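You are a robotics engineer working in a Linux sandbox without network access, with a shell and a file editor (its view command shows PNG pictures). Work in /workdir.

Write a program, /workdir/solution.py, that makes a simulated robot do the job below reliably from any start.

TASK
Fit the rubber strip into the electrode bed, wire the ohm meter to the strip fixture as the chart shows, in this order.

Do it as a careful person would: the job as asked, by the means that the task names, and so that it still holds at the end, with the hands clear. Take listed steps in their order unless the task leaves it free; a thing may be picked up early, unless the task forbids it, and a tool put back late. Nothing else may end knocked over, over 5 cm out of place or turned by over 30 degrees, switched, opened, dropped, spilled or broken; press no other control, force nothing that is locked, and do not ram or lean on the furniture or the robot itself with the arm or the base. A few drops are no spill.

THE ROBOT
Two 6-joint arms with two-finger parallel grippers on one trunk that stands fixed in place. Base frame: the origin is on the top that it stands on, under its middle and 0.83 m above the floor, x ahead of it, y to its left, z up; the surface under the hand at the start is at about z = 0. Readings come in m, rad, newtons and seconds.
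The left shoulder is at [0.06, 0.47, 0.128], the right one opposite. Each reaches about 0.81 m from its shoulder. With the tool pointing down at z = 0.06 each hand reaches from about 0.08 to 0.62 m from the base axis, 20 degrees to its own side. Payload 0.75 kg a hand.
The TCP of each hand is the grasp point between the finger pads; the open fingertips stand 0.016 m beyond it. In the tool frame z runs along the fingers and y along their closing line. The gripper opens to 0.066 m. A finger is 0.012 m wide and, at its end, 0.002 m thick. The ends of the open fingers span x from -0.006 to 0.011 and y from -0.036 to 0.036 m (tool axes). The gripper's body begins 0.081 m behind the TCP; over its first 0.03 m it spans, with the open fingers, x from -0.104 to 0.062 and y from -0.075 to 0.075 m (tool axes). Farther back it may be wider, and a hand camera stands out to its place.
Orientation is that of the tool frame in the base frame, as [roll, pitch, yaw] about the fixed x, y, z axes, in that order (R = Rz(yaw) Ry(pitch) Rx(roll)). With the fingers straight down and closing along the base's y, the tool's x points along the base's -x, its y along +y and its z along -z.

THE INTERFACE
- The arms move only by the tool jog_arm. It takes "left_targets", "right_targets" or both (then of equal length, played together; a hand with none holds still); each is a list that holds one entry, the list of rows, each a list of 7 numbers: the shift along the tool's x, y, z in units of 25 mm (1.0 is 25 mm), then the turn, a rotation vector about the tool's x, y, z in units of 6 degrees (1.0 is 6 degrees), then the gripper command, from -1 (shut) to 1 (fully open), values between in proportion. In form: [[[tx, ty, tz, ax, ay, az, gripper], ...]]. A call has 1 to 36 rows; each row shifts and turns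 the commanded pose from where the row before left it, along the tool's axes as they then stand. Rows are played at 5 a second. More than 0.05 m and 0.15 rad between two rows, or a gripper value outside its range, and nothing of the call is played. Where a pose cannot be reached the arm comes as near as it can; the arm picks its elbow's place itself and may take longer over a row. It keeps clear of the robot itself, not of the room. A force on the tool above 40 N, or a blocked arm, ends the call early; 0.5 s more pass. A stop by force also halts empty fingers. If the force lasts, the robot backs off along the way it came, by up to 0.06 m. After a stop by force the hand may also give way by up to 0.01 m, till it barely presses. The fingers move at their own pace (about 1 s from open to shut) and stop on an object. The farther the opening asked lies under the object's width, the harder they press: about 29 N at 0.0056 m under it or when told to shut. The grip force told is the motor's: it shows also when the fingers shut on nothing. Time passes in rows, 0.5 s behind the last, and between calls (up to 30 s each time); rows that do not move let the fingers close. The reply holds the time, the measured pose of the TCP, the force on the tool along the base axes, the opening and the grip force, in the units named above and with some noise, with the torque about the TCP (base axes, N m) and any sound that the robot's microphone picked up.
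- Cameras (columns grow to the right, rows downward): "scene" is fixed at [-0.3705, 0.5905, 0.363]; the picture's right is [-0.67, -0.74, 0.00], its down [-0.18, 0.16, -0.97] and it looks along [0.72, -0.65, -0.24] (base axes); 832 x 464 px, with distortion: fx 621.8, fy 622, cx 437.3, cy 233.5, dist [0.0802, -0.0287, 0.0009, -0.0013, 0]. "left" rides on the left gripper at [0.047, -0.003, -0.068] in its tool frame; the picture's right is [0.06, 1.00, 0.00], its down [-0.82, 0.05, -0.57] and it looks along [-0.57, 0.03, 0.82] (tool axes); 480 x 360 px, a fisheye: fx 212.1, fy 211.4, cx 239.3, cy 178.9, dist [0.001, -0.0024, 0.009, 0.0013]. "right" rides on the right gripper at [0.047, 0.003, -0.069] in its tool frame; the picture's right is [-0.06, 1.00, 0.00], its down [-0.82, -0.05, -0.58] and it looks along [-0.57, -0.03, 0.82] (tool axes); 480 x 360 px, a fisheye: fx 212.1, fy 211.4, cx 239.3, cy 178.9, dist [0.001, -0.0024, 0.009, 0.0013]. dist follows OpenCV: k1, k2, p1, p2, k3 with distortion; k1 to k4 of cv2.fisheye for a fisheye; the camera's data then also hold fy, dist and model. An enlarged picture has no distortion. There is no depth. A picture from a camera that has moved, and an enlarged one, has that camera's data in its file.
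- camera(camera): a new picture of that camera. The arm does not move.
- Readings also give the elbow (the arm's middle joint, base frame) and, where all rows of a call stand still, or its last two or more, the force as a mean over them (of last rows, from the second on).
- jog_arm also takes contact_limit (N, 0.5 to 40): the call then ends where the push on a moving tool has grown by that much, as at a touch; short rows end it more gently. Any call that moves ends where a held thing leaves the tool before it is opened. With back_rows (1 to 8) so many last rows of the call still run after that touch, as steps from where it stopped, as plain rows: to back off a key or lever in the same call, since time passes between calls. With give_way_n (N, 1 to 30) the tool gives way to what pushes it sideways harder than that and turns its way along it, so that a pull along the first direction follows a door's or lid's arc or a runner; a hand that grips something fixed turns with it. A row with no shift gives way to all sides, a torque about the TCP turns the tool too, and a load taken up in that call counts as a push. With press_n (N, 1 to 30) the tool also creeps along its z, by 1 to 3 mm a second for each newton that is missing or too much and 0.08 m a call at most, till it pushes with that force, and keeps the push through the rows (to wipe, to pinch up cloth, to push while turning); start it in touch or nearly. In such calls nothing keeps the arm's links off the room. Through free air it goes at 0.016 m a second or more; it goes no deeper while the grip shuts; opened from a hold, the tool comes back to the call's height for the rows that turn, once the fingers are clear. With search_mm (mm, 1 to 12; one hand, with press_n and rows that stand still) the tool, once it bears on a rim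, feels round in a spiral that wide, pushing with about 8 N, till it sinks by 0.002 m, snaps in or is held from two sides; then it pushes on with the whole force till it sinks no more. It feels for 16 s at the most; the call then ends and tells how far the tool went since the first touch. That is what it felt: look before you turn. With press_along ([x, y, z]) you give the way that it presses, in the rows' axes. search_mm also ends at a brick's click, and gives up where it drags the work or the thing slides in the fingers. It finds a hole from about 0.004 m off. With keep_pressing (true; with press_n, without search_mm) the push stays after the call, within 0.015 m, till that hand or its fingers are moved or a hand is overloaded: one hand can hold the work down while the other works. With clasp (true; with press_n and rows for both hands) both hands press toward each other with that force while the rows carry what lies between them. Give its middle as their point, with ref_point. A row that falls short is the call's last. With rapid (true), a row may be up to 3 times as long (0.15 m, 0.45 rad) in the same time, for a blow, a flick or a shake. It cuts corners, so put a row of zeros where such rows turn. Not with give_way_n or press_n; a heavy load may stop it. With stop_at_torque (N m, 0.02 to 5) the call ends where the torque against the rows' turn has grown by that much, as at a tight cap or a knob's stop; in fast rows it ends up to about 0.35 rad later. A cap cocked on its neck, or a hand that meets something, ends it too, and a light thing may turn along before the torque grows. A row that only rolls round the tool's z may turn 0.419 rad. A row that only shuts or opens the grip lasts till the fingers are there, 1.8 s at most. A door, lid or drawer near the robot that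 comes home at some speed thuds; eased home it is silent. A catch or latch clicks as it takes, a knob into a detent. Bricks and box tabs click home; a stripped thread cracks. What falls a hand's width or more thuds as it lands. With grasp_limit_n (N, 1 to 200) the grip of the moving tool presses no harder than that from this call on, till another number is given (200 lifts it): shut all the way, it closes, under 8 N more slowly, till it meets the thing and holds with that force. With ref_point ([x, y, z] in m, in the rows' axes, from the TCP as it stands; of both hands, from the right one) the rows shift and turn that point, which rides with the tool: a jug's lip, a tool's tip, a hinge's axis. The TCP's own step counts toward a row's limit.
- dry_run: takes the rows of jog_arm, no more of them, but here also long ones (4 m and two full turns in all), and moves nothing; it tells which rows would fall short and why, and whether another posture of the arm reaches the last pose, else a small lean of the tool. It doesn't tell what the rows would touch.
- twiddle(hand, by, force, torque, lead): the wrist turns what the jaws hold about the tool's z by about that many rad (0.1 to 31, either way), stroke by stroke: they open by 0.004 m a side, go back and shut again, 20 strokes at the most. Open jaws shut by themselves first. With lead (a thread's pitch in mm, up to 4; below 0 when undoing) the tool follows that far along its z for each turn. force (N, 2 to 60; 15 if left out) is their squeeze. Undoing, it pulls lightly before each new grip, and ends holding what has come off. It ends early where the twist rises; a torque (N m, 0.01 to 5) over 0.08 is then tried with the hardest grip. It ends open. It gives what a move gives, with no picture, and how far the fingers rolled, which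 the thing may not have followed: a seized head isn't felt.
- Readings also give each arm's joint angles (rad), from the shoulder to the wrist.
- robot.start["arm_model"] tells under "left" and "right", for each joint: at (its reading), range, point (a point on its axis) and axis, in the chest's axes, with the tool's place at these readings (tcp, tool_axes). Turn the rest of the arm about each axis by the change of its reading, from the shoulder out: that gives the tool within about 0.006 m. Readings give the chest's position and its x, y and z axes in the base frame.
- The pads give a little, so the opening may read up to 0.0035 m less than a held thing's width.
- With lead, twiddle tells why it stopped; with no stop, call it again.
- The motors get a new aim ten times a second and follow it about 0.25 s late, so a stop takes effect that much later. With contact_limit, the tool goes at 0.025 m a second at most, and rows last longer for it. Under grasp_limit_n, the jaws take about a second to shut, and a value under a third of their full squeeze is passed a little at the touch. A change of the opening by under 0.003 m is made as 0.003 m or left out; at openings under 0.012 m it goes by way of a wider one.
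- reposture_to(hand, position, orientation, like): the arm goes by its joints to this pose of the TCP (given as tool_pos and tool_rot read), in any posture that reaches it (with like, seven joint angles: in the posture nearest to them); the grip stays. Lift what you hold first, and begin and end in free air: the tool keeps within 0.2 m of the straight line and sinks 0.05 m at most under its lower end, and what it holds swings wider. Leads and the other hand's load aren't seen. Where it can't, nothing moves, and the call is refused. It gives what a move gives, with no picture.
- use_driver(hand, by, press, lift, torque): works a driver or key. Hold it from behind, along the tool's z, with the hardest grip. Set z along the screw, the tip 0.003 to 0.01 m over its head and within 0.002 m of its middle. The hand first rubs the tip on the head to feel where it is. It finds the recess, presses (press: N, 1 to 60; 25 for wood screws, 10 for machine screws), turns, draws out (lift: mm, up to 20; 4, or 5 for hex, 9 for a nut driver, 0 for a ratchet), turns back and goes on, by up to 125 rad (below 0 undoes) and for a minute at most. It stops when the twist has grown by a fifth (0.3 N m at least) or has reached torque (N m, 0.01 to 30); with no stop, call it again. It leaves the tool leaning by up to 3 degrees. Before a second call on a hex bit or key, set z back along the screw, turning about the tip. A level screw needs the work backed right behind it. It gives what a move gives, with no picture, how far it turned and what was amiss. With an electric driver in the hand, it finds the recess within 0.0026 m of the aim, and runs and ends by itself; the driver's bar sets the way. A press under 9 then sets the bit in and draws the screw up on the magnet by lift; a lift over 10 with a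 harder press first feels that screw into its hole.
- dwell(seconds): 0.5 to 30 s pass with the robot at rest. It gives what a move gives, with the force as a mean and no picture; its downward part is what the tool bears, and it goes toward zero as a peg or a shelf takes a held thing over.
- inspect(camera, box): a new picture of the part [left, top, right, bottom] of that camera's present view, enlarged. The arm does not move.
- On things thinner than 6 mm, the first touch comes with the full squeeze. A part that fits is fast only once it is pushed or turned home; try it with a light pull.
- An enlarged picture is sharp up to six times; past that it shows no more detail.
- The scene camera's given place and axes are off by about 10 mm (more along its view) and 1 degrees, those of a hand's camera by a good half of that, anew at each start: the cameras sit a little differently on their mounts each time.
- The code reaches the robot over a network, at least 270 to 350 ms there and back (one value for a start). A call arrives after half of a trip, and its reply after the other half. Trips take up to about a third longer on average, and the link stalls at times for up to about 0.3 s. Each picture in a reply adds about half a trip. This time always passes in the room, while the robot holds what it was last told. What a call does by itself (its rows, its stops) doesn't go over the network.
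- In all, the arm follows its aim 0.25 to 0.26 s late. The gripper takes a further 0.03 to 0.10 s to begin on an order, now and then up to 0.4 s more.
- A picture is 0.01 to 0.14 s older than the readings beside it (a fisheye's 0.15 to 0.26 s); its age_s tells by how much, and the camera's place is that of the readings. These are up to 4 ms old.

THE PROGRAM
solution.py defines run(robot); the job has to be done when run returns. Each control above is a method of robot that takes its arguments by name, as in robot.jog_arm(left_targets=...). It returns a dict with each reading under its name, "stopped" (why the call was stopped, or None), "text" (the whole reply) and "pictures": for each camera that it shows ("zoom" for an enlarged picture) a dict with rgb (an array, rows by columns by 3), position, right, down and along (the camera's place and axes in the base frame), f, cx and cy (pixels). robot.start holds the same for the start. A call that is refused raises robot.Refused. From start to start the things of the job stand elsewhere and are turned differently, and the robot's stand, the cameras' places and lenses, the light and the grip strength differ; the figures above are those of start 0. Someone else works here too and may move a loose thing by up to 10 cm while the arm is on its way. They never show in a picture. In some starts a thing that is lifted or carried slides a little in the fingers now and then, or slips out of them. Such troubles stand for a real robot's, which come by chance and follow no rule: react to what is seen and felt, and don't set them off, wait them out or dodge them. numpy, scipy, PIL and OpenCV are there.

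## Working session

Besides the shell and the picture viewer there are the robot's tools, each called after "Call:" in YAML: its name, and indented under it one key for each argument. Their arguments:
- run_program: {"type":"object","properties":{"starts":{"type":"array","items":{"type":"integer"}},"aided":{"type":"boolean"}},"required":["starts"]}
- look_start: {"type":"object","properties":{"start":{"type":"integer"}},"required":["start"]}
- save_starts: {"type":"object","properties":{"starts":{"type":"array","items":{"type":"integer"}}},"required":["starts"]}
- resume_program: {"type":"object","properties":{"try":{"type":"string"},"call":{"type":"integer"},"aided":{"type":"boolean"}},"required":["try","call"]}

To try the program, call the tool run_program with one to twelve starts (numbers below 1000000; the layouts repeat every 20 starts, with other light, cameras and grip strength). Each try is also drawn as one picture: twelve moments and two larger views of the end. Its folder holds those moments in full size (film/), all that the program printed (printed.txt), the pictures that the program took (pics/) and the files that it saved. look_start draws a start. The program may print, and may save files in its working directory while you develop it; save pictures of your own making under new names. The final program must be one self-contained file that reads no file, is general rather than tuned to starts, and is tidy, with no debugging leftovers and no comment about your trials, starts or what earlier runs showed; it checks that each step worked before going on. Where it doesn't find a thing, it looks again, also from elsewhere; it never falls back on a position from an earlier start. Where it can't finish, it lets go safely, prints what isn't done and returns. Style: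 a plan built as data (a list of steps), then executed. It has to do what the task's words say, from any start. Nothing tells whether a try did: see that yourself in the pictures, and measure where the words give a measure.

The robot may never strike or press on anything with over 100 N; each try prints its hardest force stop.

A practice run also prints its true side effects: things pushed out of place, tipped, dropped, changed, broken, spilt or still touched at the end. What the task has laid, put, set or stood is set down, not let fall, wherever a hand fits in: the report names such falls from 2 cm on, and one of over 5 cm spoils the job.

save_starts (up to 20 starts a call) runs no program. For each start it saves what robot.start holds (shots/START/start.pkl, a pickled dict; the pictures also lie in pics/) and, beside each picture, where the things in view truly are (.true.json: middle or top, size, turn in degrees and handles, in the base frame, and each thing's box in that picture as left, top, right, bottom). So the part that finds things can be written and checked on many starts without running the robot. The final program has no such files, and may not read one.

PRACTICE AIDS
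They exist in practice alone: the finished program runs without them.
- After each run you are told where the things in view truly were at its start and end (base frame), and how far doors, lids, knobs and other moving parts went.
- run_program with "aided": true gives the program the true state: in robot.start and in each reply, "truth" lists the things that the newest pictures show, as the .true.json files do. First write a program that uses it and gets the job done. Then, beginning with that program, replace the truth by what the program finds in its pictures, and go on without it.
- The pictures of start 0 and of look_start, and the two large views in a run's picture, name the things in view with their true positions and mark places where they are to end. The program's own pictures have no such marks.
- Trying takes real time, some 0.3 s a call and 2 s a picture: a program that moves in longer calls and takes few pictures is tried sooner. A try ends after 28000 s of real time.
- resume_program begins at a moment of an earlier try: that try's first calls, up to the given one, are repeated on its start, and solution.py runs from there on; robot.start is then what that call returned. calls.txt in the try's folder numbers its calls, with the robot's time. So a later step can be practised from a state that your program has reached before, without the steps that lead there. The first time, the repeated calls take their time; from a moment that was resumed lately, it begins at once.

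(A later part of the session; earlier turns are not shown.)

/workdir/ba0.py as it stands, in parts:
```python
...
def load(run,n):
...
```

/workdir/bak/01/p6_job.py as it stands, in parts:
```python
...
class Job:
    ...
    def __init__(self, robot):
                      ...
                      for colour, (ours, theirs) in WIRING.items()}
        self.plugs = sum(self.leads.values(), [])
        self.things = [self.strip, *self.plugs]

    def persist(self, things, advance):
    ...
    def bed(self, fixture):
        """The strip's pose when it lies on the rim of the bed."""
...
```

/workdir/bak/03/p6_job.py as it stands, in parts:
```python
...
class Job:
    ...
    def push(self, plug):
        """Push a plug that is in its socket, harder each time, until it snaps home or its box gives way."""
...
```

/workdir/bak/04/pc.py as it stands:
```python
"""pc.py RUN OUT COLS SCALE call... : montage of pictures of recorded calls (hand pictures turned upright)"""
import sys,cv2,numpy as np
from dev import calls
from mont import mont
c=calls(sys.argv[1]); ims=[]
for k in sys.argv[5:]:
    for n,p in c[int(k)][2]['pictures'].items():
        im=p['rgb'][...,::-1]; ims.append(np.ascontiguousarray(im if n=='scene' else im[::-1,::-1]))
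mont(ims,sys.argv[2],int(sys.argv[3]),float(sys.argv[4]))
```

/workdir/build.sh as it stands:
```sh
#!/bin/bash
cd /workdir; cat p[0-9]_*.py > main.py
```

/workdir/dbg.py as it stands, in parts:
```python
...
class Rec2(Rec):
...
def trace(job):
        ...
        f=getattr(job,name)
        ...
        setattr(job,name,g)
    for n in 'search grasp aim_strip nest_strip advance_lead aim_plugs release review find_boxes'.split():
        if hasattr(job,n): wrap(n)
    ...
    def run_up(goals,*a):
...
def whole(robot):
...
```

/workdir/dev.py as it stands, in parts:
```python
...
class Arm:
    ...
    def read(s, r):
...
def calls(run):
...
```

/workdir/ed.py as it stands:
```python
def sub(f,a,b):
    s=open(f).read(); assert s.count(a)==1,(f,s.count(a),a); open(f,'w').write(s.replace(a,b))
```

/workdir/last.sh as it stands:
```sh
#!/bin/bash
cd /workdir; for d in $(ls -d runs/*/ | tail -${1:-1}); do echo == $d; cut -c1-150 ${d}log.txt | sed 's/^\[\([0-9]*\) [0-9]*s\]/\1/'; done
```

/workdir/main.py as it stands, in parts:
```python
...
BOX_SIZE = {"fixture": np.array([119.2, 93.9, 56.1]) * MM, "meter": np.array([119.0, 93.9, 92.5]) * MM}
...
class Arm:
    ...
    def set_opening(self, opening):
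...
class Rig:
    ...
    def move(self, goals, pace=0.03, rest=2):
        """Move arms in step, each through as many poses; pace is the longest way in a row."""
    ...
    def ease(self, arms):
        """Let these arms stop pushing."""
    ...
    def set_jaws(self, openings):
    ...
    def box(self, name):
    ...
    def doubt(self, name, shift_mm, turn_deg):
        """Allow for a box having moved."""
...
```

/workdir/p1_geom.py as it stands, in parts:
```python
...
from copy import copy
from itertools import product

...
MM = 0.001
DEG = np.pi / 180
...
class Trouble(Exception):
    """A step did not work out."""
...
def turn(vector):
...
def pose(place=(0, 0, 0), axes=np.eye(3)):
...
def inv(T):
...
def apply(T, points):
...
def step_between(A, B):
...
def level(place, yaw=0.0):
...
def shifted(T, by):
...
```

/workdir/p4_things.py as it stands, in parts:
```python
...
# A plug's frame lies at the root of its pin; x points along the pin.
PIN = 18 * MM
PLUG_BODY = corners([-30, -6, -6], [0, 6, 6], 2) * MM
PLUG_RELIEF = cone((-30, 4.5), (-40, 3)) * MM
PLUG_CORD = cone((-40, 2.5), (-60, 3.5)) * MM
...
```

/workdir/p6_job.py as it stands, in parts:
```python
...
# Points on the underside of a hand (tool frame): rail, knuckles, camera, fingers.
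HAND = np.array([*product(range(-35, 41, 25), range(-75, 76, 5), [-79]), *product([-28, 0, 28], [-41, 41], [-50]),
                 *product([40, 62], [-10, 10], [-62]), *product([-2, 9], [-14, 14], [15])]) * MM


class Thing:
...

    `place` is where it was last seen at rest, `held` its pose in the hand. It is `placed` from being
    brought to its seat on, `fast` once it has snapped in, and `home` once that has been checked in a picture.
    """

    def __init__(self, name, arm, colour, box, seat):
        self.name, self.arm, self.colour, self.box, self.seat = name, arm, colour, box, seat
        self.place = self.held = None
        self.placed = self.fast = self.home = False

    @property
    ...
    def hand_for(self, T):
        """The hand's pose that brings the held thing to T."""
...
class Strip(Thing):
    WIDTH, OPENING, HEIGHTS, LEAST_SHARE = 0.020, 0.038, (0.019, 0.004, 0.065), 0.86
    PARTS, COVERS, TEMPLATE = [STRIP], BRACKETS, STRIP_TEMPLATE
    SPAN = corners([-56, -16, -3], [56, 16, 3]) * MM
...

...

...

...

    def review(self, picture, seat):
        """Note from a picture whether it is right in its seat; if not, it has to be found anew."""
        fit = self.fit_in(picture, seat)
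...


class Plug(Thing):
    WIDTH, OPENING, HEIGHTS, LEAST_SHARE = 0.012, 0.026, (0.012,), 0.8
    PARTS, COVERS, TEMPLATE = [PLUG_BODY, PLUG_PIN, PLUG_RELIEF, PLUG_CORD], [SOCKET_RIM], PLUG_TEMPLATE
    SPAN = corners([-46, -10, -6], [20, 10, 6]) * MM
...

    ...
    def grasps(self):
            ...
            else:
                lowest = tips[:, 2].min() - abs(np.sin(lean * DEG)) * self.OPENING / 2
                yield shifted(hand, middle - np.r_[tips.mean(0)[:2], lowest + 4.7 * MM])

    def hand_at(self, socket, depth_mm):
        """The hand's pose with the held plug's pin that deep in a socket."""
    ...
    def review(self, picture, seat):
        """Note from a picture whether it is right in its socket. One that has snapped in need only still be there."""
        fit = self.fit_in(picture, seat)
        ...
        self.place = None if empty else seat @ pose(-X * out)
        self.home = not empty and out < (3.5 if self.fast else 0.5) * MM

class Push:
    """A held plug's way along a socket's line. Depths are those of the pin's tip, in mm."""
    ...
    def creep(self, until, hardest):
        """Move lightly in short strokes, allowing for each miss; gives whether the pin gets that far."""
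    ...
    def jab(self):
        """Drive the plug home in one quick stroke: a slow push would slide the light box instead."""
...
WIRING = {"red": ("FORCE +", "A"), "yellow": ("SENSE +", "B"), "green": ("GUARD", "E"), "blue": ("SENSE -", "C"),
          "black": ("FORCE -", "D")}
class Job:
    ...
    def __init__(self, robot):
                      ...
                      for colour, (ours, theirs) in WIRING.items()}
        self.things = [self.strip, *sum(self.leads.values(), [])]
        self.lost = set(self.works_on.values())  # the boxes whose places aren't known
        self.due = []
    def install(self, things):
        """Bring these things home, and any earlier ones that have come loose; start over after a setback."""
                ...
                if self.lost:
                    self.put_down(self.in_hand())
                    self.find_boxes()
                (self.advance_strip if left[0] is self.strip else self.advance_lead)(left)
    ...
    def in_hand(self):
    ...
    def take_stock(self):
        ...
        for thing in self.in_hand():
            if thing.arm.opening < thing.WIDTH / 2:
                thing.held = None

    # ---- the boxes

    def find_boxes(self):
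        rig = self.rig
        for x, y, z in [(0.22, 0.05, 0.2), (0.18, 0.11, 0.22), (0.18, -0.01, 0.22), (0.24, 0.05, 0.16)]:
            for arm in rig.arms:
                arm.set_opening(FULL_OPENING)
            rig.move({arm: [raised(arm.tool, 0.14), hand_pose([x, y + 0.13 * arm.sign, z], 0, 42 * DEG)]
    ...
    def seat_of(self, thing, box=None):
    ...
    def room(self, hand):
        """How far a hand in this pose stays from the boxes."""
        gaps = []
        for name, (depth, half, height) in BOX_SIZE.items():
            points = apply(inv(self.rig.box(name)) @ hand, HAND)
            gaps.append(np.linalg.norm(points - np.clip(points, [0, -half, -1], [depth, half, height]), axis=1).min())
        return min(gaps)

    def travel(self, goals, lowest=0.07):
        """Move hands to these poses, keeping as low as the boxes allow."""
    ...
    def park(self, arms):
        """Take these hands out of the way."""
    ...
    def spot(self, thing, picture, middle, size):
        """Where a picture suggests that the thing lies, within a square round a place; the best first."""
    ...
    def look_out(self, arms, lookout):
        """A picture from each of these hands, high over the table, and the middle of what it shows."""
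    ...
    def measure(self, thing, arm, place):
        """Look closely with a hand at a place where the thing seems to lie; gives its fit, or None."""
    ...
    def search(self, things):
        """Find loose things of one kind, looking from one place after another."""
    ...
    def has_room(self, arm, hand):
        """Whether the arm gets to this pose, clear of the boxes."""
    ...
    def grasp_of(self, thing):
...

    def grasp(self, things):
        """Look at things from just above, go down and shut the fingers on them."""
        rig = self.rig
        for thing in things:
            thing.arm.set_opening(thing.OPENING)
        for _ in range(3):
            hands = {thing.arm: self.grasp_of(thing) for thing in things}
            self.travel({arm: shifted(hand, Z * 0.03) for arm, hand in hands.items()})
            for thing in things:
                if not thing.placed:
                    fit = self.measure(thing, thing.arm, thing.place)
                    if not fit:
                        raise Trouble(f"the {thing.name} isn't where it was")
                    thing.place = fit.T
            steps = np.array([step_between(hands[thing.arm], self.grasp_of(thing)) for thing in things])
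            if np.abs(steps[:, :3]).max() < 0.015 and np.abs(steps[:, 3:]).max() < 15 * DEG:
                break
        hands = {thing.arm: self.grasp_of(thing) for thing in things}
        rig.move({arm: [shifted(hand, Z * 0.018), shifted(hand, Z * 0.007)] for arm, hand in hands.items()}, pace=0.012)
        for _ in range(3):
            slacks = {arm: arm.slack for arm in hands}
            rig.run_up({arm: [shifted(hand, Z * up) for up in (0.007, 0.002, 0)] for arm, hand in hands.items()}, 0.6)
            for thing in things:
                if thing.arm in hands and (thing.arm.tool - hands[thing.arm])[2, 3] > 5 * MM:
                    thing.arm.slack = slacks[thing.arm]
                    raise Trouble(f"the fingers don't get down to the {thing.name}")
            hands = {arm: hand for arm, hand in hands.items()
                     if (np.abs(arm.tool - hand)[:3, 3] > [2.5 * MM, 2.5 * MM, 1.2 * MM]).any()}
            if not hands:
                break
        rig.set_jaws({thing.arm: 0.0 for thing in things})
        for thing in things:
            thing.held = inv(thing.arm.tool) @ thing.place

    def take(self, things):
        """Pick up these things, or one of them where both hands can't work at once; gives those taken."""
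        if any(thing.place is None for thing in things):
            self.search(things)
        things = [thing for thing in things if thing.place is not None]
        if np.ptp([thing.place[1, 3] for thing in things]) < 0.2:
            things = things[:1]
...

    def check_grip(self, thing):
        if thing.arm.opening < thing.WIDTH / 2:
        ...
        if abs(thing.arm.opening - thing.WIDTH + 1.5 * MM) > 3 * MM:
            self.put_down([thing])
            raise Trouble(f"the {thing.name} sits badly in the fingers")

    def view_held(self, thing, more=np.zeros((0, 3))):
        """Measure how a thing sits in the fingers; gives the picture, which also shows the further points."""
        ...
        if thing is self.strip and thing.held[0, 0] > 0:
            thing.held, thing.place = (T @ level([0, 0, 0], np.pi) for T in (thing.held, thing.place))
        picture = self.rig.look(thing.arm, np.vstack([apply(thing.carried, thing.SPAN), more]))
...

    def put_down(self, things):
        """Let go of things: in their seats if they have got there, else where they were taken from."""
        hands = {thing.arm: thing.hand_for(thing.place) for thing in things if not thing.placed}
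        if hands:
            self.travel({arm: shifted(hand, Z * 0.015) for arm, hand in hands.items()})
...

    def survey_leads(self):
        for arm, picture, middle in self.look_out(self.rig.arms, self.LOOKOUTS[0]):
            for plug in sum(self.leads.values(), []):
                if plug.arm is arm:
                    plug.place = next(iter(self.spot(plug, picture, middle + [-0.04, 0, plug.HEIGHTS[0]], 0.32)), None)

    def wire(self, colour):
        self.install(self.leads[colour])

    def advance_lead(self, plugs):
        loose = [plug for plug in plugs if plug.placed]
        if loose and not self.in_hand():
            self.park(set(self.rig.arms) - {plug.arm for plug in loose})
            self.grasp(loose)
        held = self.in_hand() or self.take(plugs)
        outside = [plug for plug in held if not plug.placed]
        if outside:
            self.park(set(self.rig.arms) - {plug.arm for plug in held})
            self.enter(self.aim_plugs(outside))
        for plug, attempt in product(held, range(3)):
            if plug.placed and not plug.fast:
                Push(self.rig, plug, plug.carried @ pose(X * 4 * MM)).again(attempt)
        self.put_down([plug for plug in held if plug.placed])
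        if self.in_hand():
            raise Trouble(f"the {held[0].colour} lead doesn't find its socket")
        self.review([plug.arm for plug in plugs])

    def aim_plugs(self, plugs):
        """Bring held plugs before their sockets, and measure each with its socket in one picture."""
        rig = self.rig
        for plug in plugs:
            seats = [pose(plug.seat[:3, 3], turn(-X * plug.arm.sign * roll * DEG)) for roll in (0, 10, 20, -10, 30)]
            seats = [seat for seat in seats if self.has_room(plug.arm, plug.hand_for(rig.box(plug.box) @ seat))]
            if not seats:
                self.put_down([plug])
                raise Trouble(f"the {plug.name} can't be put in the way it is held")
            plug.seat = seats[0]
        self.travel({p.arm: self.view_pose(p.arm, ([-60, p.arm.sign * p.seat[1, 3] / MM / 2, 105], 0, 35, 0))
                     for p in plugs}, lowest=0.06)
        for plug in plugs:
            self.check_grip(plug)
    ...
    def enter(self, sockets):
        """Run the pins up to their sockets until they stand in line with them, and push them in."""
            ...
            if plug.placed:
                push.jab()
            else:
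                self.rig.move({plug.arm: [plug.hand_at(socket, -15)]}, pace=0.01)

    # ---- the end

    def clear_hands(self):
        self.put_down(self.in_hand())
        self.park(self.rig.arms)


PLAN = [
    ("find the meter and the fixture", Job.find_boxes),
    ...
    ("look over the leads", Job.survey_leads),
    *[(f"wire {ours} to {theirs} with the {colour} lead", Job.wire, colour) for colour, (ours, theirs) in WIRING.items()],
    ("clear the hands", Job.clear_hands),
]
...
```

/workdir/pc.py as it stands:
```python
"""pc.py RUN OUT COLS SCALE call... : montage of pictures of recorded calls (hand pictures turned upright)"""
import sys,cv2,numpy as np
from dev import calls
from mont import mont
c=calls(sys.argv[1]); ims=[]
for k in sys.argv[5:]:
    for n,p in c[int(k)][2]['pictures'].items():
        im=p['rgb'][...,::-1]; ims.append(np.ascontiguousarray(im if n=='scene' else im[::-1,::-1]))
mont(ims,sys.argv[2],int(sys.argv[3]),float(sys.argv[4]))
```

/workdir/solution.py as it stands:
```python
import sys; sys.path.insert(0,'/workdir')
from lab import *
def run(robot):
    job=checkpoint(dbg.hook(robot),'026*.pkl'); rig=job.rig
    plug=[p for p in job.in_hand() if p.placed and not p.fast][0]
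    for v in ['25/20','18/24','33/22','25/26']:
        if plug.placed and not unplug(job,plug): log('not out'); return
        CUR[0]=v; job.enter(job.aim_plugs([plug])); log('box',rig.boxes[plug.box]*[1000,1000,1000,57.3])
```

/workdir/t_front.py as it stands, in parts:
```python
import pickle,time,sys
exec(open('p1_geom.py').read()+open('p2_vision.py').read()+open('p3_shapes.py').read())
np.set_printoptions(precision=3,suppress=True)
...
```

```bash
cd /workdir; ./last.sh 1 | grep -v run_up
```

```text
== runs/029_start103/
173 /workdir/ck/026_start103_173.pkl
173 > pull green plug for GUARD  14.0  -0.0   0.0   0.0   0.0   0.0 J3 2.24 roll 0
174   F  0.0 goal 10.0  14.0   0.3   0.5   0.1  -0.1  -0.4 [  8.4 -10.8  -8.8]  
175   F  3.0 goal 10.1  13.5   0.3   0.6  -0.0  -0.4  -0.3 [ 9.6 -6.7 -6.9]  
176   F  6.0 goal  9.5   8.3   0.2   0.2  -0.0   0.3  -0.1 [ 5.9 -3.  -3. ]  
177   F  3.0 goal  4.3   2.3   0.4   0.2   0.2   0.3   0.0 [ 3.1 -3.8 -3.1]  
178   F  3.0 goal -1.7  -3.7  -0.5   0.9  -0.2   0.1   0.3 [ 2.7 -5.  -2. ]  
179 > aim_plugs green plug for GUARD
186 > push green plug for GUARD  -2.9  -0.4  -0.1  -0.1   0.1   0.0 J3 2.28 roll 0
187   F  0.0 goal  3.0   3.0  -0.4   0.0  -0.2   0.1  -0.1 [-3.   3.5  0.8]  
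188   F  3.0 goal  4.5   5.4  -0.3   0.4  -0.0  -0.1   0.2 [-3.9  0.8  0.9]  
189   JAB 25.0 F 20.0  16.4  -0.3   0.2   0.2   0.2  -0.3 [-10.1   3.6   7.9]  
190   END green plug for GUARD 25/20 fast False F 20 depth 16.1 from 5.4
190 box [304.12 211.8   -0.02   0.34]
190 > pull green plug for GUARD  14.0  -0.0   0.0   0.0   0.0   0.0 J3 2.24 roll 0
191   F  0.0 goal 10.2  13.0  -0.1  -0.1   0.3  -0.3  -0.5 [ 9.  -9.7 -8.4]  
192   F  3.0 goal  9.2  12.6  -0.0  -0.2   0.2  -0.2  -0.4 [ 10.7 -11.8  -9.5]  
193   F  6.0 goal  8.8   5.6  -0.1  -0.1   0.2   0.5   0.1 [ 5.4 -4.5 -4.6]  
194   F  3.0 goal  1.9  -0.1  -0.1   0.4  -0.2  -0.1  -0.0 [ 3.4 -4.6 -4.3]  
195   F  3.0 goal -3.0  -4.4  -1.8   1.5  -0.3  -0.1   0.1 [ 3.  -4.5 -2.7]  
196 > aim_plugs green plug for GUARD
203 > push green plug for GUARD  -2.2   0.4   0.8   0.1   0.2  -0.1 J3 2.27 roll 0
204   F  0.0 goal  3.0   2.0  -0.3  -0.6  -0.0   0.3   0.0 [-6.6  5.   5.2]  
205   F  3.0 goal  4.5   5.4   0.1  -0.2  -0.1  -0.0   0.3 [-4.6  3.3 -0.6]  
206   F 18.0 goal 18.0  15.6   0.4   0.5   0.1   0.2  -0.5 [-8.2  5.8  2.8]  
207   END green plug for GUARD 18/24 fast False F 24 depth 15.4 from 5.4
207 box [304.56 211.52  -0.02   0.3 ]
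207 > pull green plug for GUARD  14.0  -0.0   0.0   0.0   0.0   0.0 J3 2.24 roll 0
208   F  0.0 goal 10.2  13.7  -0.1   0.1   0.2   0.0  -0.3 [  8.7 -10.  -11.7]  
209   F  3.0 goal  9.9  13.0  -0.2   0.1   0.1  -0.4  -0.4 [ 12.5 -10.8 -10.3]  
210   F  6.0 goal  9.2   7.1  -0.2  -0.3   0.3   0.3   0.3 [ 5.3 -3.7 -3.3]  
211   F  3.0 goal  3.3   0.5  -0.4   0.1   0.1   0.2  -0.1 [ 2.2 -5.6 -0.3]  
212   F  3.0 goal -3.0  -5.5  -1.6   1.1  -0.2   0.1  -0.3 [ 2.5 -4.5 -2.2]  
213 > aim_plugs green plug for GUARD
219 > push green plug for GUARD  -2.7  -0.6   0.4   0.1   0.2  -0.2 J3 2.27 roll 0
220   F  0.0 goal  3.0   2.2   0.3   0.4   0.2   0.3  -0.1 [-2.2  3.8  0.7]  
221   F  3.0 goal  4.5   5.1  -0.0  -0.0  -0.4   0.2   0.3 [-4.5  2.7  0.3]  
222   JAB 33.0 F 22.0  16.4   0.2  -0.6   0.1   0.3   0.4 [-10.3   3.6   6.2]  
223   END green plug for GUARD 33/22 fast False F 22 depth 16.1 from 5.1
223 box [304.76 211.74  -0.02   0.24]
223 > pull green plug for GUARD  14.0  -0.0   0.0   0.0   0.0   0.0 J3 2.23 roll 0
224   F  0.0 goal 10.1  13.3  -0.3  -0.1   0.2   0.1  -0.4 [ 6.1 -8.5 -7.9]  
225   F  3.0 goal  9.4  12.8  -0.1  -0.0   0.3  -0.3  -0.3 [11.  -8.3 -6.3]  
226   F  6.0 goal  8.9   6.5  -0.1  -0.1  -0.2  -0.0   0.3 [ 5.4 -4.1 -2.3]  
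227   F  3.0 goal  2.6   1.4  -0.3   0.0  -0.2   0.0  -0.1 [ 2.6 -3.8 -3.8]  
228   F  3.0 goal -2.5  -4.1  -1.4   0.7  -0.1   0.1   0.1 [ 2.2 -4.1 -2.5]  
229 > aim_plugs green plug for GUARD
235 > push green plug for GUARD  -2.7  -0.8   0.1   0.1   0.4   0.2 J3 2.26 roll 0
236   F  0.0 goal  3.0   1.4   0.4  -0.0   0.0   0.2   0.4 [-2.7  2.5  1.1]  
237   F  3.0 goal  4.5   4.7   0.0  -0.1   0.1  -0.1  -0.1 [-3.8  2.1 -1. ]  
238   JAB 25.0 F 26.0  16.1  -0.0  -0.2  -0.1   0.2   0.0 [-11.3   4.9   6.2]  
239   END green plug for GUARD 25/26 fast False F 26 depth 16.0 from 4.7
239 box [305.15 211.59  -0.02   0.31]
```

```bash
cd /workdir; python3 - <<'E'
from dev import calls
c=calls('029_start103')
print([(k,n) for k,(n,_,r) in enumerate(c) if n in('inspect','camera')], c[-1][2]['left_opening'])
E
python3 pc.py 029_start103 v/a.png 2 1.0 8 11; ls runs/029_start103/film
```

```text
[(8, 'inspect'), (11, 'inspect'), (25, 'inspect'), (28, 'inspect'), (42, 'inspect'), (45, 'inspect'), (58, 'inspect'), (61, 'inspect')] 0.0108
00_290s.png
01_307s.png
02_307s.png
03_324s.png
04_324s.png
05_342s.png
06_342s.png
07_362s.png
08_362s.png
09_382s.png
10_382s.png
11_396s.png
```

View /workdir/runs/029_start103/film.png

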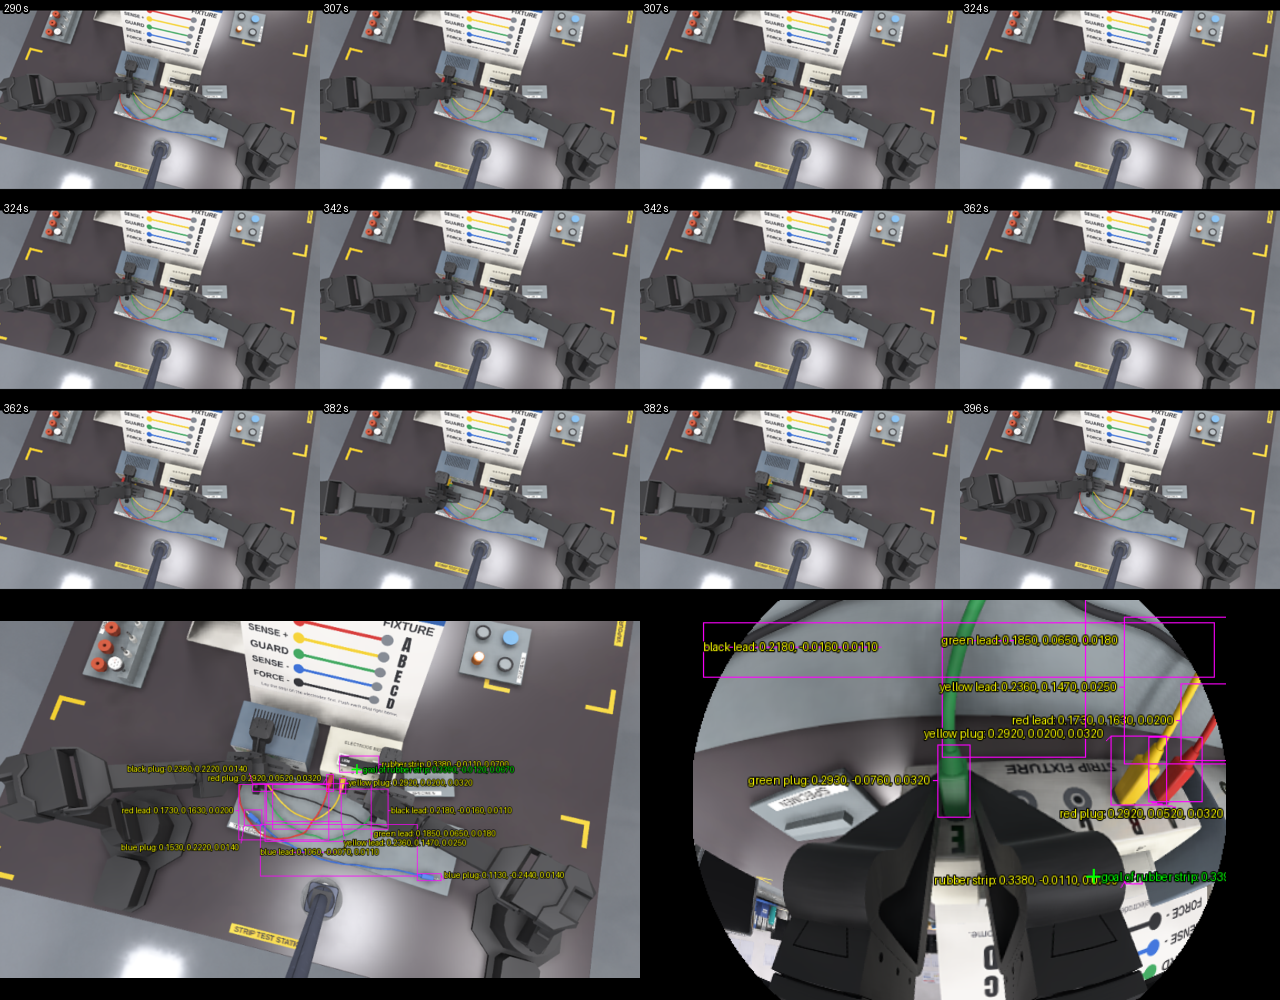

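View /workdir/v/a.png

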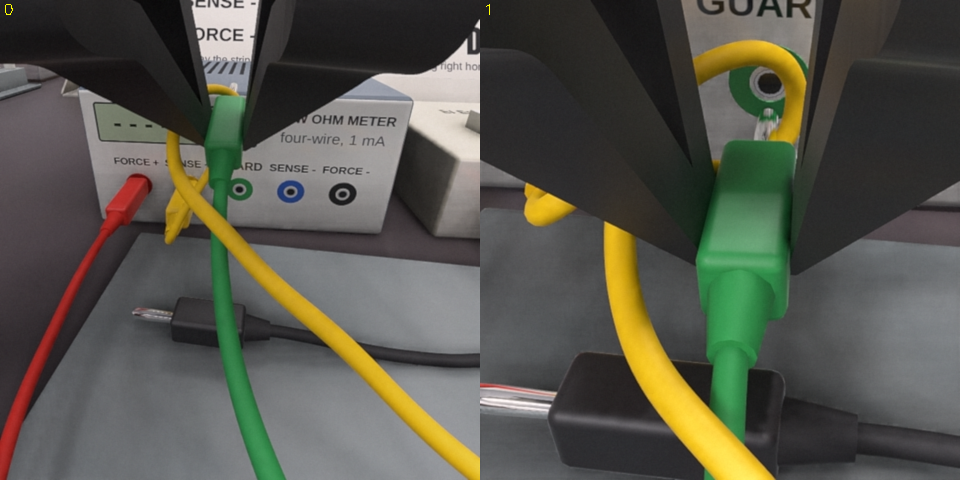

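```bash
cd /workdir
python3 - <<'E'
import glob,re,numpy as np
rows=[]
for f in sorted(glob.glob('runs/026_*/log.txt')):
    mode=None;k=0
    for l in open(f):
        if '] > ' in l: mode=l.split('] > ')[1].split()[0]; what=l; k=0
        if 'run_up' in l and mode=='grasp' and 'strip' not in what:
            for m in re.finditer(r'(left|right) \[([^\]]*)\] F \[([^\]]*)\]',l):
                rows.append((f[14:17],m[1],k,*map(float,m[2].split()),*map(float,m[3].split())))
            k+=1
A=np.array([r[2:] for r in rows]); side=np.array([r[1] for r in rows]); run=np.array([r[0] for r in rows])
for s in('left','right'):
    for k in range(3):
        B=A[(side==s)&(A[:,0]==k)]; print(s,k,len(B),'miss mean',B[:,1:4].mean(0).round(2),'sd',B[:,1:4].std(0).round(2),'max',np.abs(B[:,1:3]).max(0),'Fz pct',np.percentile(B[:,6],[5,25,50,75,95]))
for lo,hi in[(-9,-1),(-1,0),(0,.6),(.6,1.2),(1.2,2),(2,9)]:
    B=A[(A[:,3]>=lo)&(A[:,3]<hi)]; print(lo,hi,len(B),np.percentile(B[:,6],[5,25,50,75,95]))
for r in sorted(set(run)):
    print(r,*[s+' z %.1f F %.1f'%tuple(np.median(A[(run==r)&(side==s)][:,[3,6]],0)) for s in('left','right')])
E
```

```text
left 0 56 miss mean [0.49 0.12 1.01] sd [0.95 0.88 0.74] max [2.36 2.03] Fz pct [ 2.     3.375  6.85  10.025 17.825]
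left 1 14 miss mean [ 0.32 -0.31  1.15] sd [0.78 0.73 0.77] max [1.64 1.8 ] Fz pct [ 3.465  4.525  8.4   15.8   23.51 ]
left 2 5 miss mean [ 0.15 -0.42  1.82] sd [0.58 0.66 0.51] max [0.91 1.46] Fz pct [ 9.72 15.   20.6  27.7  29.46]
right 0 53 miss mean [ 1.11 -0.31  0.79] sd [0.93 0.85 0.77] max [2.66 2.38] Fz pct [ 1.4  2.4  6.5  9.6 16.2]
right 1 17 miss mean [ 0.38 -0.1   1.05] sd [0.59 0.49 0.81] max [1.61 1.57] Fz pct [ 1.54  7.1   9.4  10.7  21.24]
right 2 10 miss mean [-0.32 -0.2   1.56] sd [0.84 0.73 0.16] max [1.99 1.41] Fz pct [ 6.525 11.425 12.85  14.075 21.12 ]
-9 -1 3 [1.33 1.45 1.6  1.85 2.05]
-1 0 8 [1.575 2.05  2.5   4.675 9.88 ]
0 0.6 24 [ 1.315  2.375  4.7    7.025 16.395]
0.6 1.2 62 [ 2.21   4.6    7.5    9.675 16.405]
1.2 2 49 [ 2.54  6.2  10.7  13.1  20.84]
2 9 9 [ 3.18 20.9  21.9  23.9  29.02]
100 left z 0.7 F 4.5 right z 1.6 F 7.9
101 left z 1.3 F 13.5 right z 0.8 F 7.1
103 left z 1.1 F 3.6 right z 0.7 F 8.6
104 left z 0.7 F 7.2 right z 0.3 F 2.4
106 left z 0.6 F 4.5 right z 0.9 F 6.5
107 left z 0.8 F 9.9 right z 0.9 F 7.4
108 left z 1.7 F 4.2 right z -0.0 F 2.0
109 left z 1.0 F 6.8 right z 1.1 F 9.0
112 left z 0.4 F 3.4 right z 1.2 F 9.0
119 left z 1.6 F 20.6 right z 1.6 F 12.6
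```

```bash
cd /workdir; python3 - <<'E'
from ed import sub
f='p6_job.py'
sub(f,'''HAND = np.array([*product(range(-35, 41, 25), range(-75, 76, 5), [-79]), *product([-28, 0, 28], [-41, 41], [-50]),
                 *product([40, 62], [-10, 10], [-62]), *product([-2, 9], [-14, 14], [15])]) * MM
''','''HAND = np.array([*product(range(-35, 41, 25), range(-75, 76, 5), [-79]), *product([-28, 0, 28], [-41, 41], [-50]),
                 *product([40, 62], [-10, 10], [-62]),
                 *[(x, side * (19 - 0.4 * z), z) for x, side, z in product([-2, 9], [1, -1], range(-15, 16, 6))]]) * MM
''')
sub(f,'''    `place` is where it was last seen at rest, `held` its pose in the hand. It is `placed` from being
    brought to its seat on, `fast` once it has snapped in, and `home` once that has been checked in a picture.
    """
''','''    `place` is where it was last seen, `rest` where it was taken from, `held` its pose in the hand. It is
    `placed` from being brought to its seat on, `fast` once it has snapped in, and `home` once that has been
    checked in a picture. Each new try at taking it uses the next of its APPROACHES: how wide the fingers
    open, and how far along it they come down before they slide to their place.
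    """
''')
sub(f,'''        self.place = self.held = None
        self.placed = self.fast = self.home = False
''','''        self.place = self.rest = self.held = None
        self.placed = self.fast = self.home = False
        self.approaches = cycle(self.APPROACHES)
''')
sub('p1_geom.py','from itertools import product','from itertools import combinations, cycle, permutations, product')
sub(f,'''    WIDTH, OPENING, HEIGHTS, LEAST_SHARE = 0.020, 0.038, (0.019, 0.004, 0.065), 0.86
''','''    WIDTH, HEIGHTS, LEAST_SHARE = 0.020, (0.019, 0.004, 0.065), 0.86
    APPROACHES = [(0.038, 0), (0.030, 0)]
''')
sub(f,'''    def review(self, picture, seat):
        """Note from a picture whether it is right in its seat; if''','''    def way_out(self):
        return self.place @ pose(Z * 5 * MM)

    def review(self, picture, seat):
        """Note from a picture whether it is right in its seat; if''')
sub(f,'''    WIDTH, OPENING, HEIGHTS, LEAST_SHARE = 0.012, 0.026, (0.012,), 0.8
''','''    WIDTH, HEIGHTS, LEAST_SHARE = 0.012, (0.012,), 0.8
    APPROACHES = [(0.022, 0), (0.020, 0.020), (0.024, -0.018), (0.020, 0.042), (0.028, 0)]
''')
sub(f,'''                lowest = tips[:, 2].min() - abs(np.sin(lean * DEG)) * self.OPENING / 2
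                yield shifted(hand, middle - np.r_[tips.mean(0)[:2], lowest + 4.7 * MM])
''','''                lowest = tips[:, 2].min() - abs(np.sin(lean * DEG)) * self.WIDTH
                yield shifted(hand, middle - np.r_[tips.mean(0)[:2], lowest + 4 * MM])

    def way_out(self):
        """Drawn back, and tail up: so it comes out from under a cord that lies on its pin."""
        return self.place @ pose([PIN - 0.03, 0, 3 * MM], turn(Y * 28 * DEG)) @ pose(-X * PIN)
''')
sub(f,'''        """Note from a picture whether it is right in its socket. One that has snapped in need only still be there."""''',
'''        """Note from a picture whether it is still in the socket that it has snapped into."""''')
sub(f,"self.home = not empty and out < (3.5 if self.fast else 0.5) * MM","self.home = self.fast and not empty and out < 3.5 * MM")
sub(f,'''            if thing.arm.opening < thing.WIDTH / 2:
                thing.held = None
''','''            if thing.arm.opening < thing.WIDTH / 2:
                thing.held = None
        shut = [arm for arm in self.idle_arms(self.in_hand()) if arm.opening < 0.02]
        if shut:
            self.rig.set_jaws(dict.fromkeys(shut, 0.026))

    def idle_arms(self, things):
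        return [arm for arm in self.rig.arms if all(thing.arm is not arm for thing in things)]
''')
sub(f,'''        """How far a hand in this pose stays from the boxes."""
        gaps = []
        for name, (depth, half, height) in BOX_SIZE.items():
            points = apply(inv(self.rig.box(name)) @ hand, HAND)
            gaps.append(np.linalg.norm(points - np.clip(points, [0, -half, -1], [depth, half, height]), axis=1).min())
        return min(gaps)
''','''        """How far a hand in this pose stays from the boxes and the plugs in them."""
        blocks = [(self.rig.box(name), [0, -half, -1], [depth, half, height])
                  for name, (depth, half, height) in BOX_SIZE.items()]
        blocks += [(self.seat_of(plug), [-0.038, -0.005, -0.005], [0, 0.005, 0.005]) for plug in self.plugs if plug.home]
        gaps = []
        for T, low, high in blocks:
            points = apply(inv(T) @ hand, HAND)
            gaps.append(np.linalg.norm(points - np.clip(points, low, high), axis=1).min())
        return min(gaps)
''')
sub(f,'''        self.things = [self.strip, *sum(self.leads.values(), [])]
''','''        self.plugs = sum(self.leads.values(), [])
        self.things = [self.strip, *self.plugs]
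''')
s=open(f).read()
a=s.index('    def grasp(self, things):'); b=s.index('    def check_grip(self')
s=s[:a]+'''    def grasp(self, things):
        """Look at things from just above, go down and shut the fingers on them."""
        self.park(self.idle_arms(things))
        asides = {}
        for thing in things:
            opening, asides[thing] = thing.APPROACHES[0] if thing.placed else next(thing.approaches)
            thing.arm.set_opening(opening)
        hands = {thing: self.grasp_of(thing) for thing in things}
        for _ in range(3):
            self.travel({thing.arm: shifted(hand, Z * 0.03) for thing, hand in hands.items()})
            for thing in things:
                if not thing.placed:
                    fit = self.measure(thing, thing.arm, thing.place)
                    if not fit:
                        raise Trouble(f"the {thing.name} isn't where it was")
                    thing.place = fit.T
            before, hands = hands, {thing: self.grasp_of(thing) for thing in things}
            steps = np.array([step_between(before[thing], hands[thing]) for thing in things])
            if np.abs(steps[:, :3]).max() < 0.015 and np.abs(steps[:, 3:]).max() < 15 * DEG:
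                break
        self.lower(hands, asides)
        self.rig.set_jaws({thing.arm: 0.0 for thing in things})
        for thing in things:
            thing.held = inv(thing.arm.tool) @ thing.place

    def lower(self, hands, asides):
        """Bring the open fingers down round things, but don't bear on anything that lies under them."""
        rig, routes = self.rig, {}
        for thing, hand in hands.items():
            landing = shifted(hand, asides[thing] * thing.place[:3, 0])
            landing = landing if self.has_room(thing.arm, landing) else hand
            routes[thing.arm] = [shifted(landing, Z * 0.018), shifted(landing, Z * 0.007), shifted(hand, Z * 0.007)]
        for attempt in range(4):
            slacks = {thing: thing.arm.slack for thing in hands}
            if attempt == 0:
                rig.move(routes, pace=0.012)
            else:
                rig.run_up({thing.arm: [shifted(hand, Z * up) for up in (0.007, 0.002, 0)]
                            for thing, hand in hands.items()}, 0.6)
            for thing, hand in list(hands.items()):
                miss = (thing.arm.tool - hand)[:3, 3]
                if thing.arm.force[2] > 13:
                    thing.arm.slack, hands[thing] = slacks[thing], shifted(hand, Z * max(miss[2], 0))
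                    if miss[2] > 4.5 * MM:
                        rig.ease([thing.arm])
                        raise Trouble(f"the fingers don't get down to the {thing.name}")
                elif (np.abs(miss) < [2.5 * MM, 2.5 * MM, 1.5 * MM]).all():
                    del hands[thing]
            if not hands:
                return

    def take(self, things):
        """Pick up these things, or one of them where both hands can't work at once."""
        if any(thing.place is None for thing in things):
            self.search(things)
        things = [thing for thing in things if thing.place is not None]
        if np.ptp([thing.place[1, 3] for thing in things]) < 0.2:
            things = things[:1]
        self.grasp(things)
        routes = {}
        for thing in things:
            thing.rest, out = thing.place, thing.hand_for(thing.way_out())
            out = out if self.has_room(thing.arm, out) else thing.arm.tool
            routes[thing.arm] = [out, shifted(out, Z * 0.02)]
        self.rig.move(routes, pace=0.012)
        for thing in things:
            self.view_held(thing)

'''+s[b:]
a=s.index('    def survey_leads(self):'); b=s.index('    def aim_plugs(self')
s=s[:a]+'''    def survey_leads(self):
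        for arm, picture, middle in self.look_out(self.rig.arms, self.LOOKOUTS[0]):
            for plug in self.plugs:
                if plug.arm is arm:
                    plug.place = next(iter(self.spot(plug, picture, middle + [-0.04, 0, plug.HEIGHTS[0]], 0.32)), None)

    def hindrance(self, wired, lying):
        """How much the plugs and the cord of one lead, once it is wired, will be in the way of taking another."""
        seats = [self.seat_of(plug) for plug in wired]
        bodies = np.vstack([apply(seat, np.outer(np.linspace(0, -0.04, 5), X)) for seat in seats])
        ends = bodies[[4, -1]]
        half, angle = (ends[0] - ends[1]) / 2, np.linspace(0, np.pi, 60)[:, None]
        bulge = np.sqrt(max(2 * (CORD_LENGTH / np.pi) ** 2 - half @ half, 0))
        cord = ends.mean(0) + np.cos(angle) * half - np.sin(angle) * bulge * seats[0][:3, 0]
        total = 0.0
        for plug, other in zip(lying, wired):
            if plug.place is not None:
                middle = apply(plug.place, -X * 0.012)
                for points, weight in ((bodies, 4), (cord, 1)):
                    total += weight * np.exp(-(((points - middle)[:, :2] / 0.025) ** 2).sum(1).min())
                total += 0.02 * (other.place is not None and other.place[0, 3] < plug.place[0, 3])
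        return total

    def wire_next(self):
        """Wire the lead that comes first in the order in which the leads are least in each other's way."""
        colours = [colour for colour, plugs in self.leads.items() if plugs not in self.due]
        costs = {(a, b): self.hindrance(self.leads[a], self.leads[b]) for a, b in permutations(colours, 2)}
        order = min(permutations(colours), key=lambda order: sum(map(costs.get, combinations(order, 2))))
        self.install(self.leads[order[0]])

    def advance_lead(self, plugs):
        loose = [plug for plug in plugs if plug.placed and not plug.fast]
        lying = [plug for plug in plugs if not plug.placed]
        if not self.in_hand() and (loose or lying):
            self.grasp(loose) if loose else self.take(lying)
        for plug in loose:
            if plug.held is not None:
                self.draw_out(plug)
        for _ in range(2):
            self.put_down([plug for plug in self.in_hand() if plug.placed])
            if self.in_hand():
                self.enter(self.aim_plugs(self.in_hand()))
        missed = [plug for plug in self.in_hand() if not plug.placed]
        self.put_down(self.in_hand())
        if missed:
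            raise Trouble(f"the {missed[0].name} doesn't go home")
        self.review([plug.arm for plug in plugs])

'''+s[b:]
open(f,'w').write(s)
sub(f,'''        rig = self.rig
        for plug in plugs:
            seats =''','''        rig = self.rig
        self.park(self.idle_arms(plugs))
        for plug in plugs:
            seats =''')
sub(f,'''                self.put_down([plug])
                raise Trouble(f"the {plug.name} can't be put''','''                self.put_down(self.in_hand())
                raise Trouble(f"the {plug.name} can't be put''')
sub(f,'''            self.put_down([thing])
            raise Trouble(f"the {thing.name} sits''','''            self.put_down(self.in_hand())
            raise Trouble(f"the {thing.name} sits''')
sub(f,'''            self.put_down([thing])
            raise Trouble(f"the {thing.name} can't be made''','''            self.put_down(self.in_hand())
            raise Trouble(f"the {thing.name} can't be made''')
sub(f,'''            thing.held, thing.place = (T @ level([0, 0, 0], np.pi) for T in (thing.held, thing.place))''','''            thing.held, thing.rest = (T @ level([0, 0, 0], np.pi) for T in (thing.held, thing.rest))''')
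sub(f,'''    def put_down(self, things):
        """Let go of things: in their seats if they have got there, else where they were taken from."""
        hands = {thing.arm: thing.hand_for(thing.place) for thing in things if not thing.placed}
''','''    def rest_for(self, thing):
        """Where a thing was taken from; for a plug whose other end is plugged in, as near as the cord allows."""
        anchors = [self.seat_of(plug) for plug in self.plugs if plug.placed and plug.colour == thing.colour]
        gap = max((np.linalg.norm((anchor - thing.rest)[:3, 3]) for anchor in anchors), default=0)
        return thing.rest @ pose(-X * max(gap - CORD_LENGTH, 0) * (thing is not self.strip))

    def put_down(self, things):
        """Let go of things: in their seats if they have got there, else on the table."""
        hands = {thing.arm: thing.hand_for(self.rest_for(thing)) for thing in things if not thing.placed}
''')
sub(f,'''                push.jab()
            else:
                self.rig.move({plug.arm: [plug.hand_at(socket, -15)]}, pace=0.01)
''','''                push.jab()
            if not plug.fast:
                self.draw_out(plug)

    def draw_out(self, plug):
        """Take a plug that hasn't been heard to snap in back from its socket. If it withstands the pull, it is fast."""
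        if plug.placed:
            plug.placed = plug.fast = not Push(self.rig, plug, plug.carried @ pose(X * 4 * MM), -1).creep(-2, 12)
            self.rig.doubt(plug.box, 3, 1)
        if not plug.placed:
            self.rig.move({plug.arm: [plug.hand_for(plug.carried @ pose(-X * 0.012))]}, pace=0.01)
''')
sub(f,'''    *[(f"wire {ours} to {theirs} with the {colour} lead", Job.wire, colour) for colour, (ours, theirs) in WIRING.items()],
''','''    *[(f"wire lead {number} of {len(WIRING)}", Job.wire_next) for number in range(1, len(WIRING) + 1)],
''')
sub('p4_things.py','PIN = 18 * MM\n','PIN = 18 * MM\nCORD_LENGTH = 0.42\n')
sub('dbg.py',"'search grasp aim_strip nest_strip advance_lead aim_plugs release review find_boxes'","'search grasp aim_strip nest_strip advance_lead aim_plugs release review find_boxes rest_for'")
E
./build.sh; python3 - <<'E'
import json,glob,pickle,numpy as np,main as M
from itertools import *
class R: pass
for s in range(20):
    r=R(); r.start=pickle.load(open(f'shots/{s}/start.pkl','rb')); job=M.Job(r)
    for f in sorted(glob.glob(f'/workdir/shots/{s}/pics/*.true.json')):
        d=json.load(open(f))
        for t in (d if isinstance(d,list) else d.get('things',d)):
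            c=t.get('centre',t.get('top'))
            if 'plug' in t['name']:
                left=c[1]>0; yaw=np.radians(t['yaw']+(90 if left else -90))
                job.leads[t['name'].split()[0]][0 if left else 1].place=M.level(c,yaw)@M.pose(M.X*.011)
            if 'bed' in t['name']: bed=c
    job.rig.boxes={'fixture':np.array([bed[0]-.036,bed[1],0,0]),'meter':np.array([bed[0]-.036,bed[1]+.22,0,0])}
    cs=list(job.leads); costs={(a,b):job.hindrance(job.leads[a],job.leads[b]) for a,b in permutations(cs,2)}
    f=lambda o:sum(map(costs.get,combinations(o,2)))
    o=min(permutations(cs),key=f)
    print(s,'chart %.1f'%f(cs),'near %.1f'%f(['yellow','black','green','red','blue']),'best %.1f'%f(o),*[c[:3] for c in o],'|',*[f'{a[:3]}>{b[:3]} {costs[a,b]:.1f}' for a,b in combinations(o,2) if costs[a,b]>.25])
E
```

```text
0 chart 0.2 near 0.0 best 0.0 yel bla gre red blu |
1 chart 0.9 near 0.1 best 0.1 yel bla gre red blu |
2 chart 0.6 near 0.0 best 0.0 yel bla gre red blu |
3 chart 5.1 near 4.3 best 1.6 bla blu red yel gre | blu>yel 0.3 yel>gre 0.9
4 chart 3.8 near 0.4 best 0.1 bla gre yel red blu |
5 chart 0.9 near 0.1 best 0.1 yel bla gre red blu |
6 chart 0.5 near 0.0 best 0.0 yel bla gre red blu |
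7 chart 1.2 near 1.8 best 0.9 yel red bla gre blu | bla>gre 0.7
8 chart 0.2 near 0.0 best 0.0 yel bla gre red blu |
9 chart 5.5 near 0.0 best 0.0 bla yel gre red blu |
10 chart 0.2 near 0.0 best 0.0 yel bla gre red blu |
11 chart 4.2 near 1.1 best 0.3 bla gre yel blu red |
12 chart 0.5 near 0.0 best 0.0 yel bla gre red blu |
13 chart 0.5 near 0.0 best 0.0 yel bla gre red blu |
14 chart 3.8 near 2.6 best 1.2 bla gre blu yel red | gre>yel 0.8 yel>red 0.3
15 chart 0.6 near 0.0 best 0.0 yel bla gre red blu |
16 chart 1.3 near 0.5 best 0.3 yel red bla gre blu | bla>gre 0.3
17 chart 0.2 near 0.0 best 0.0 yel bla gre red blu |
18 chart 0.2 near 0.0 best 0.0 yel bla gre red blu |
19 chart 6.1 near 1.3 best 0.3 bla gre yel blu red |
```

```bash
cd /workdir; cat > whole.py <<'E'
import sys; sys.path.insert(0,'/workdir')
from dbg import whole
def run(robot): whole(robot)
E
cp whole.py solution.py; mkdir -p bak/05; cp p[0-9]*.py main.py dbg.py bak/05/; python3 -m pyflakes main.py 2>/dev/null
```

```text
(no output)
```

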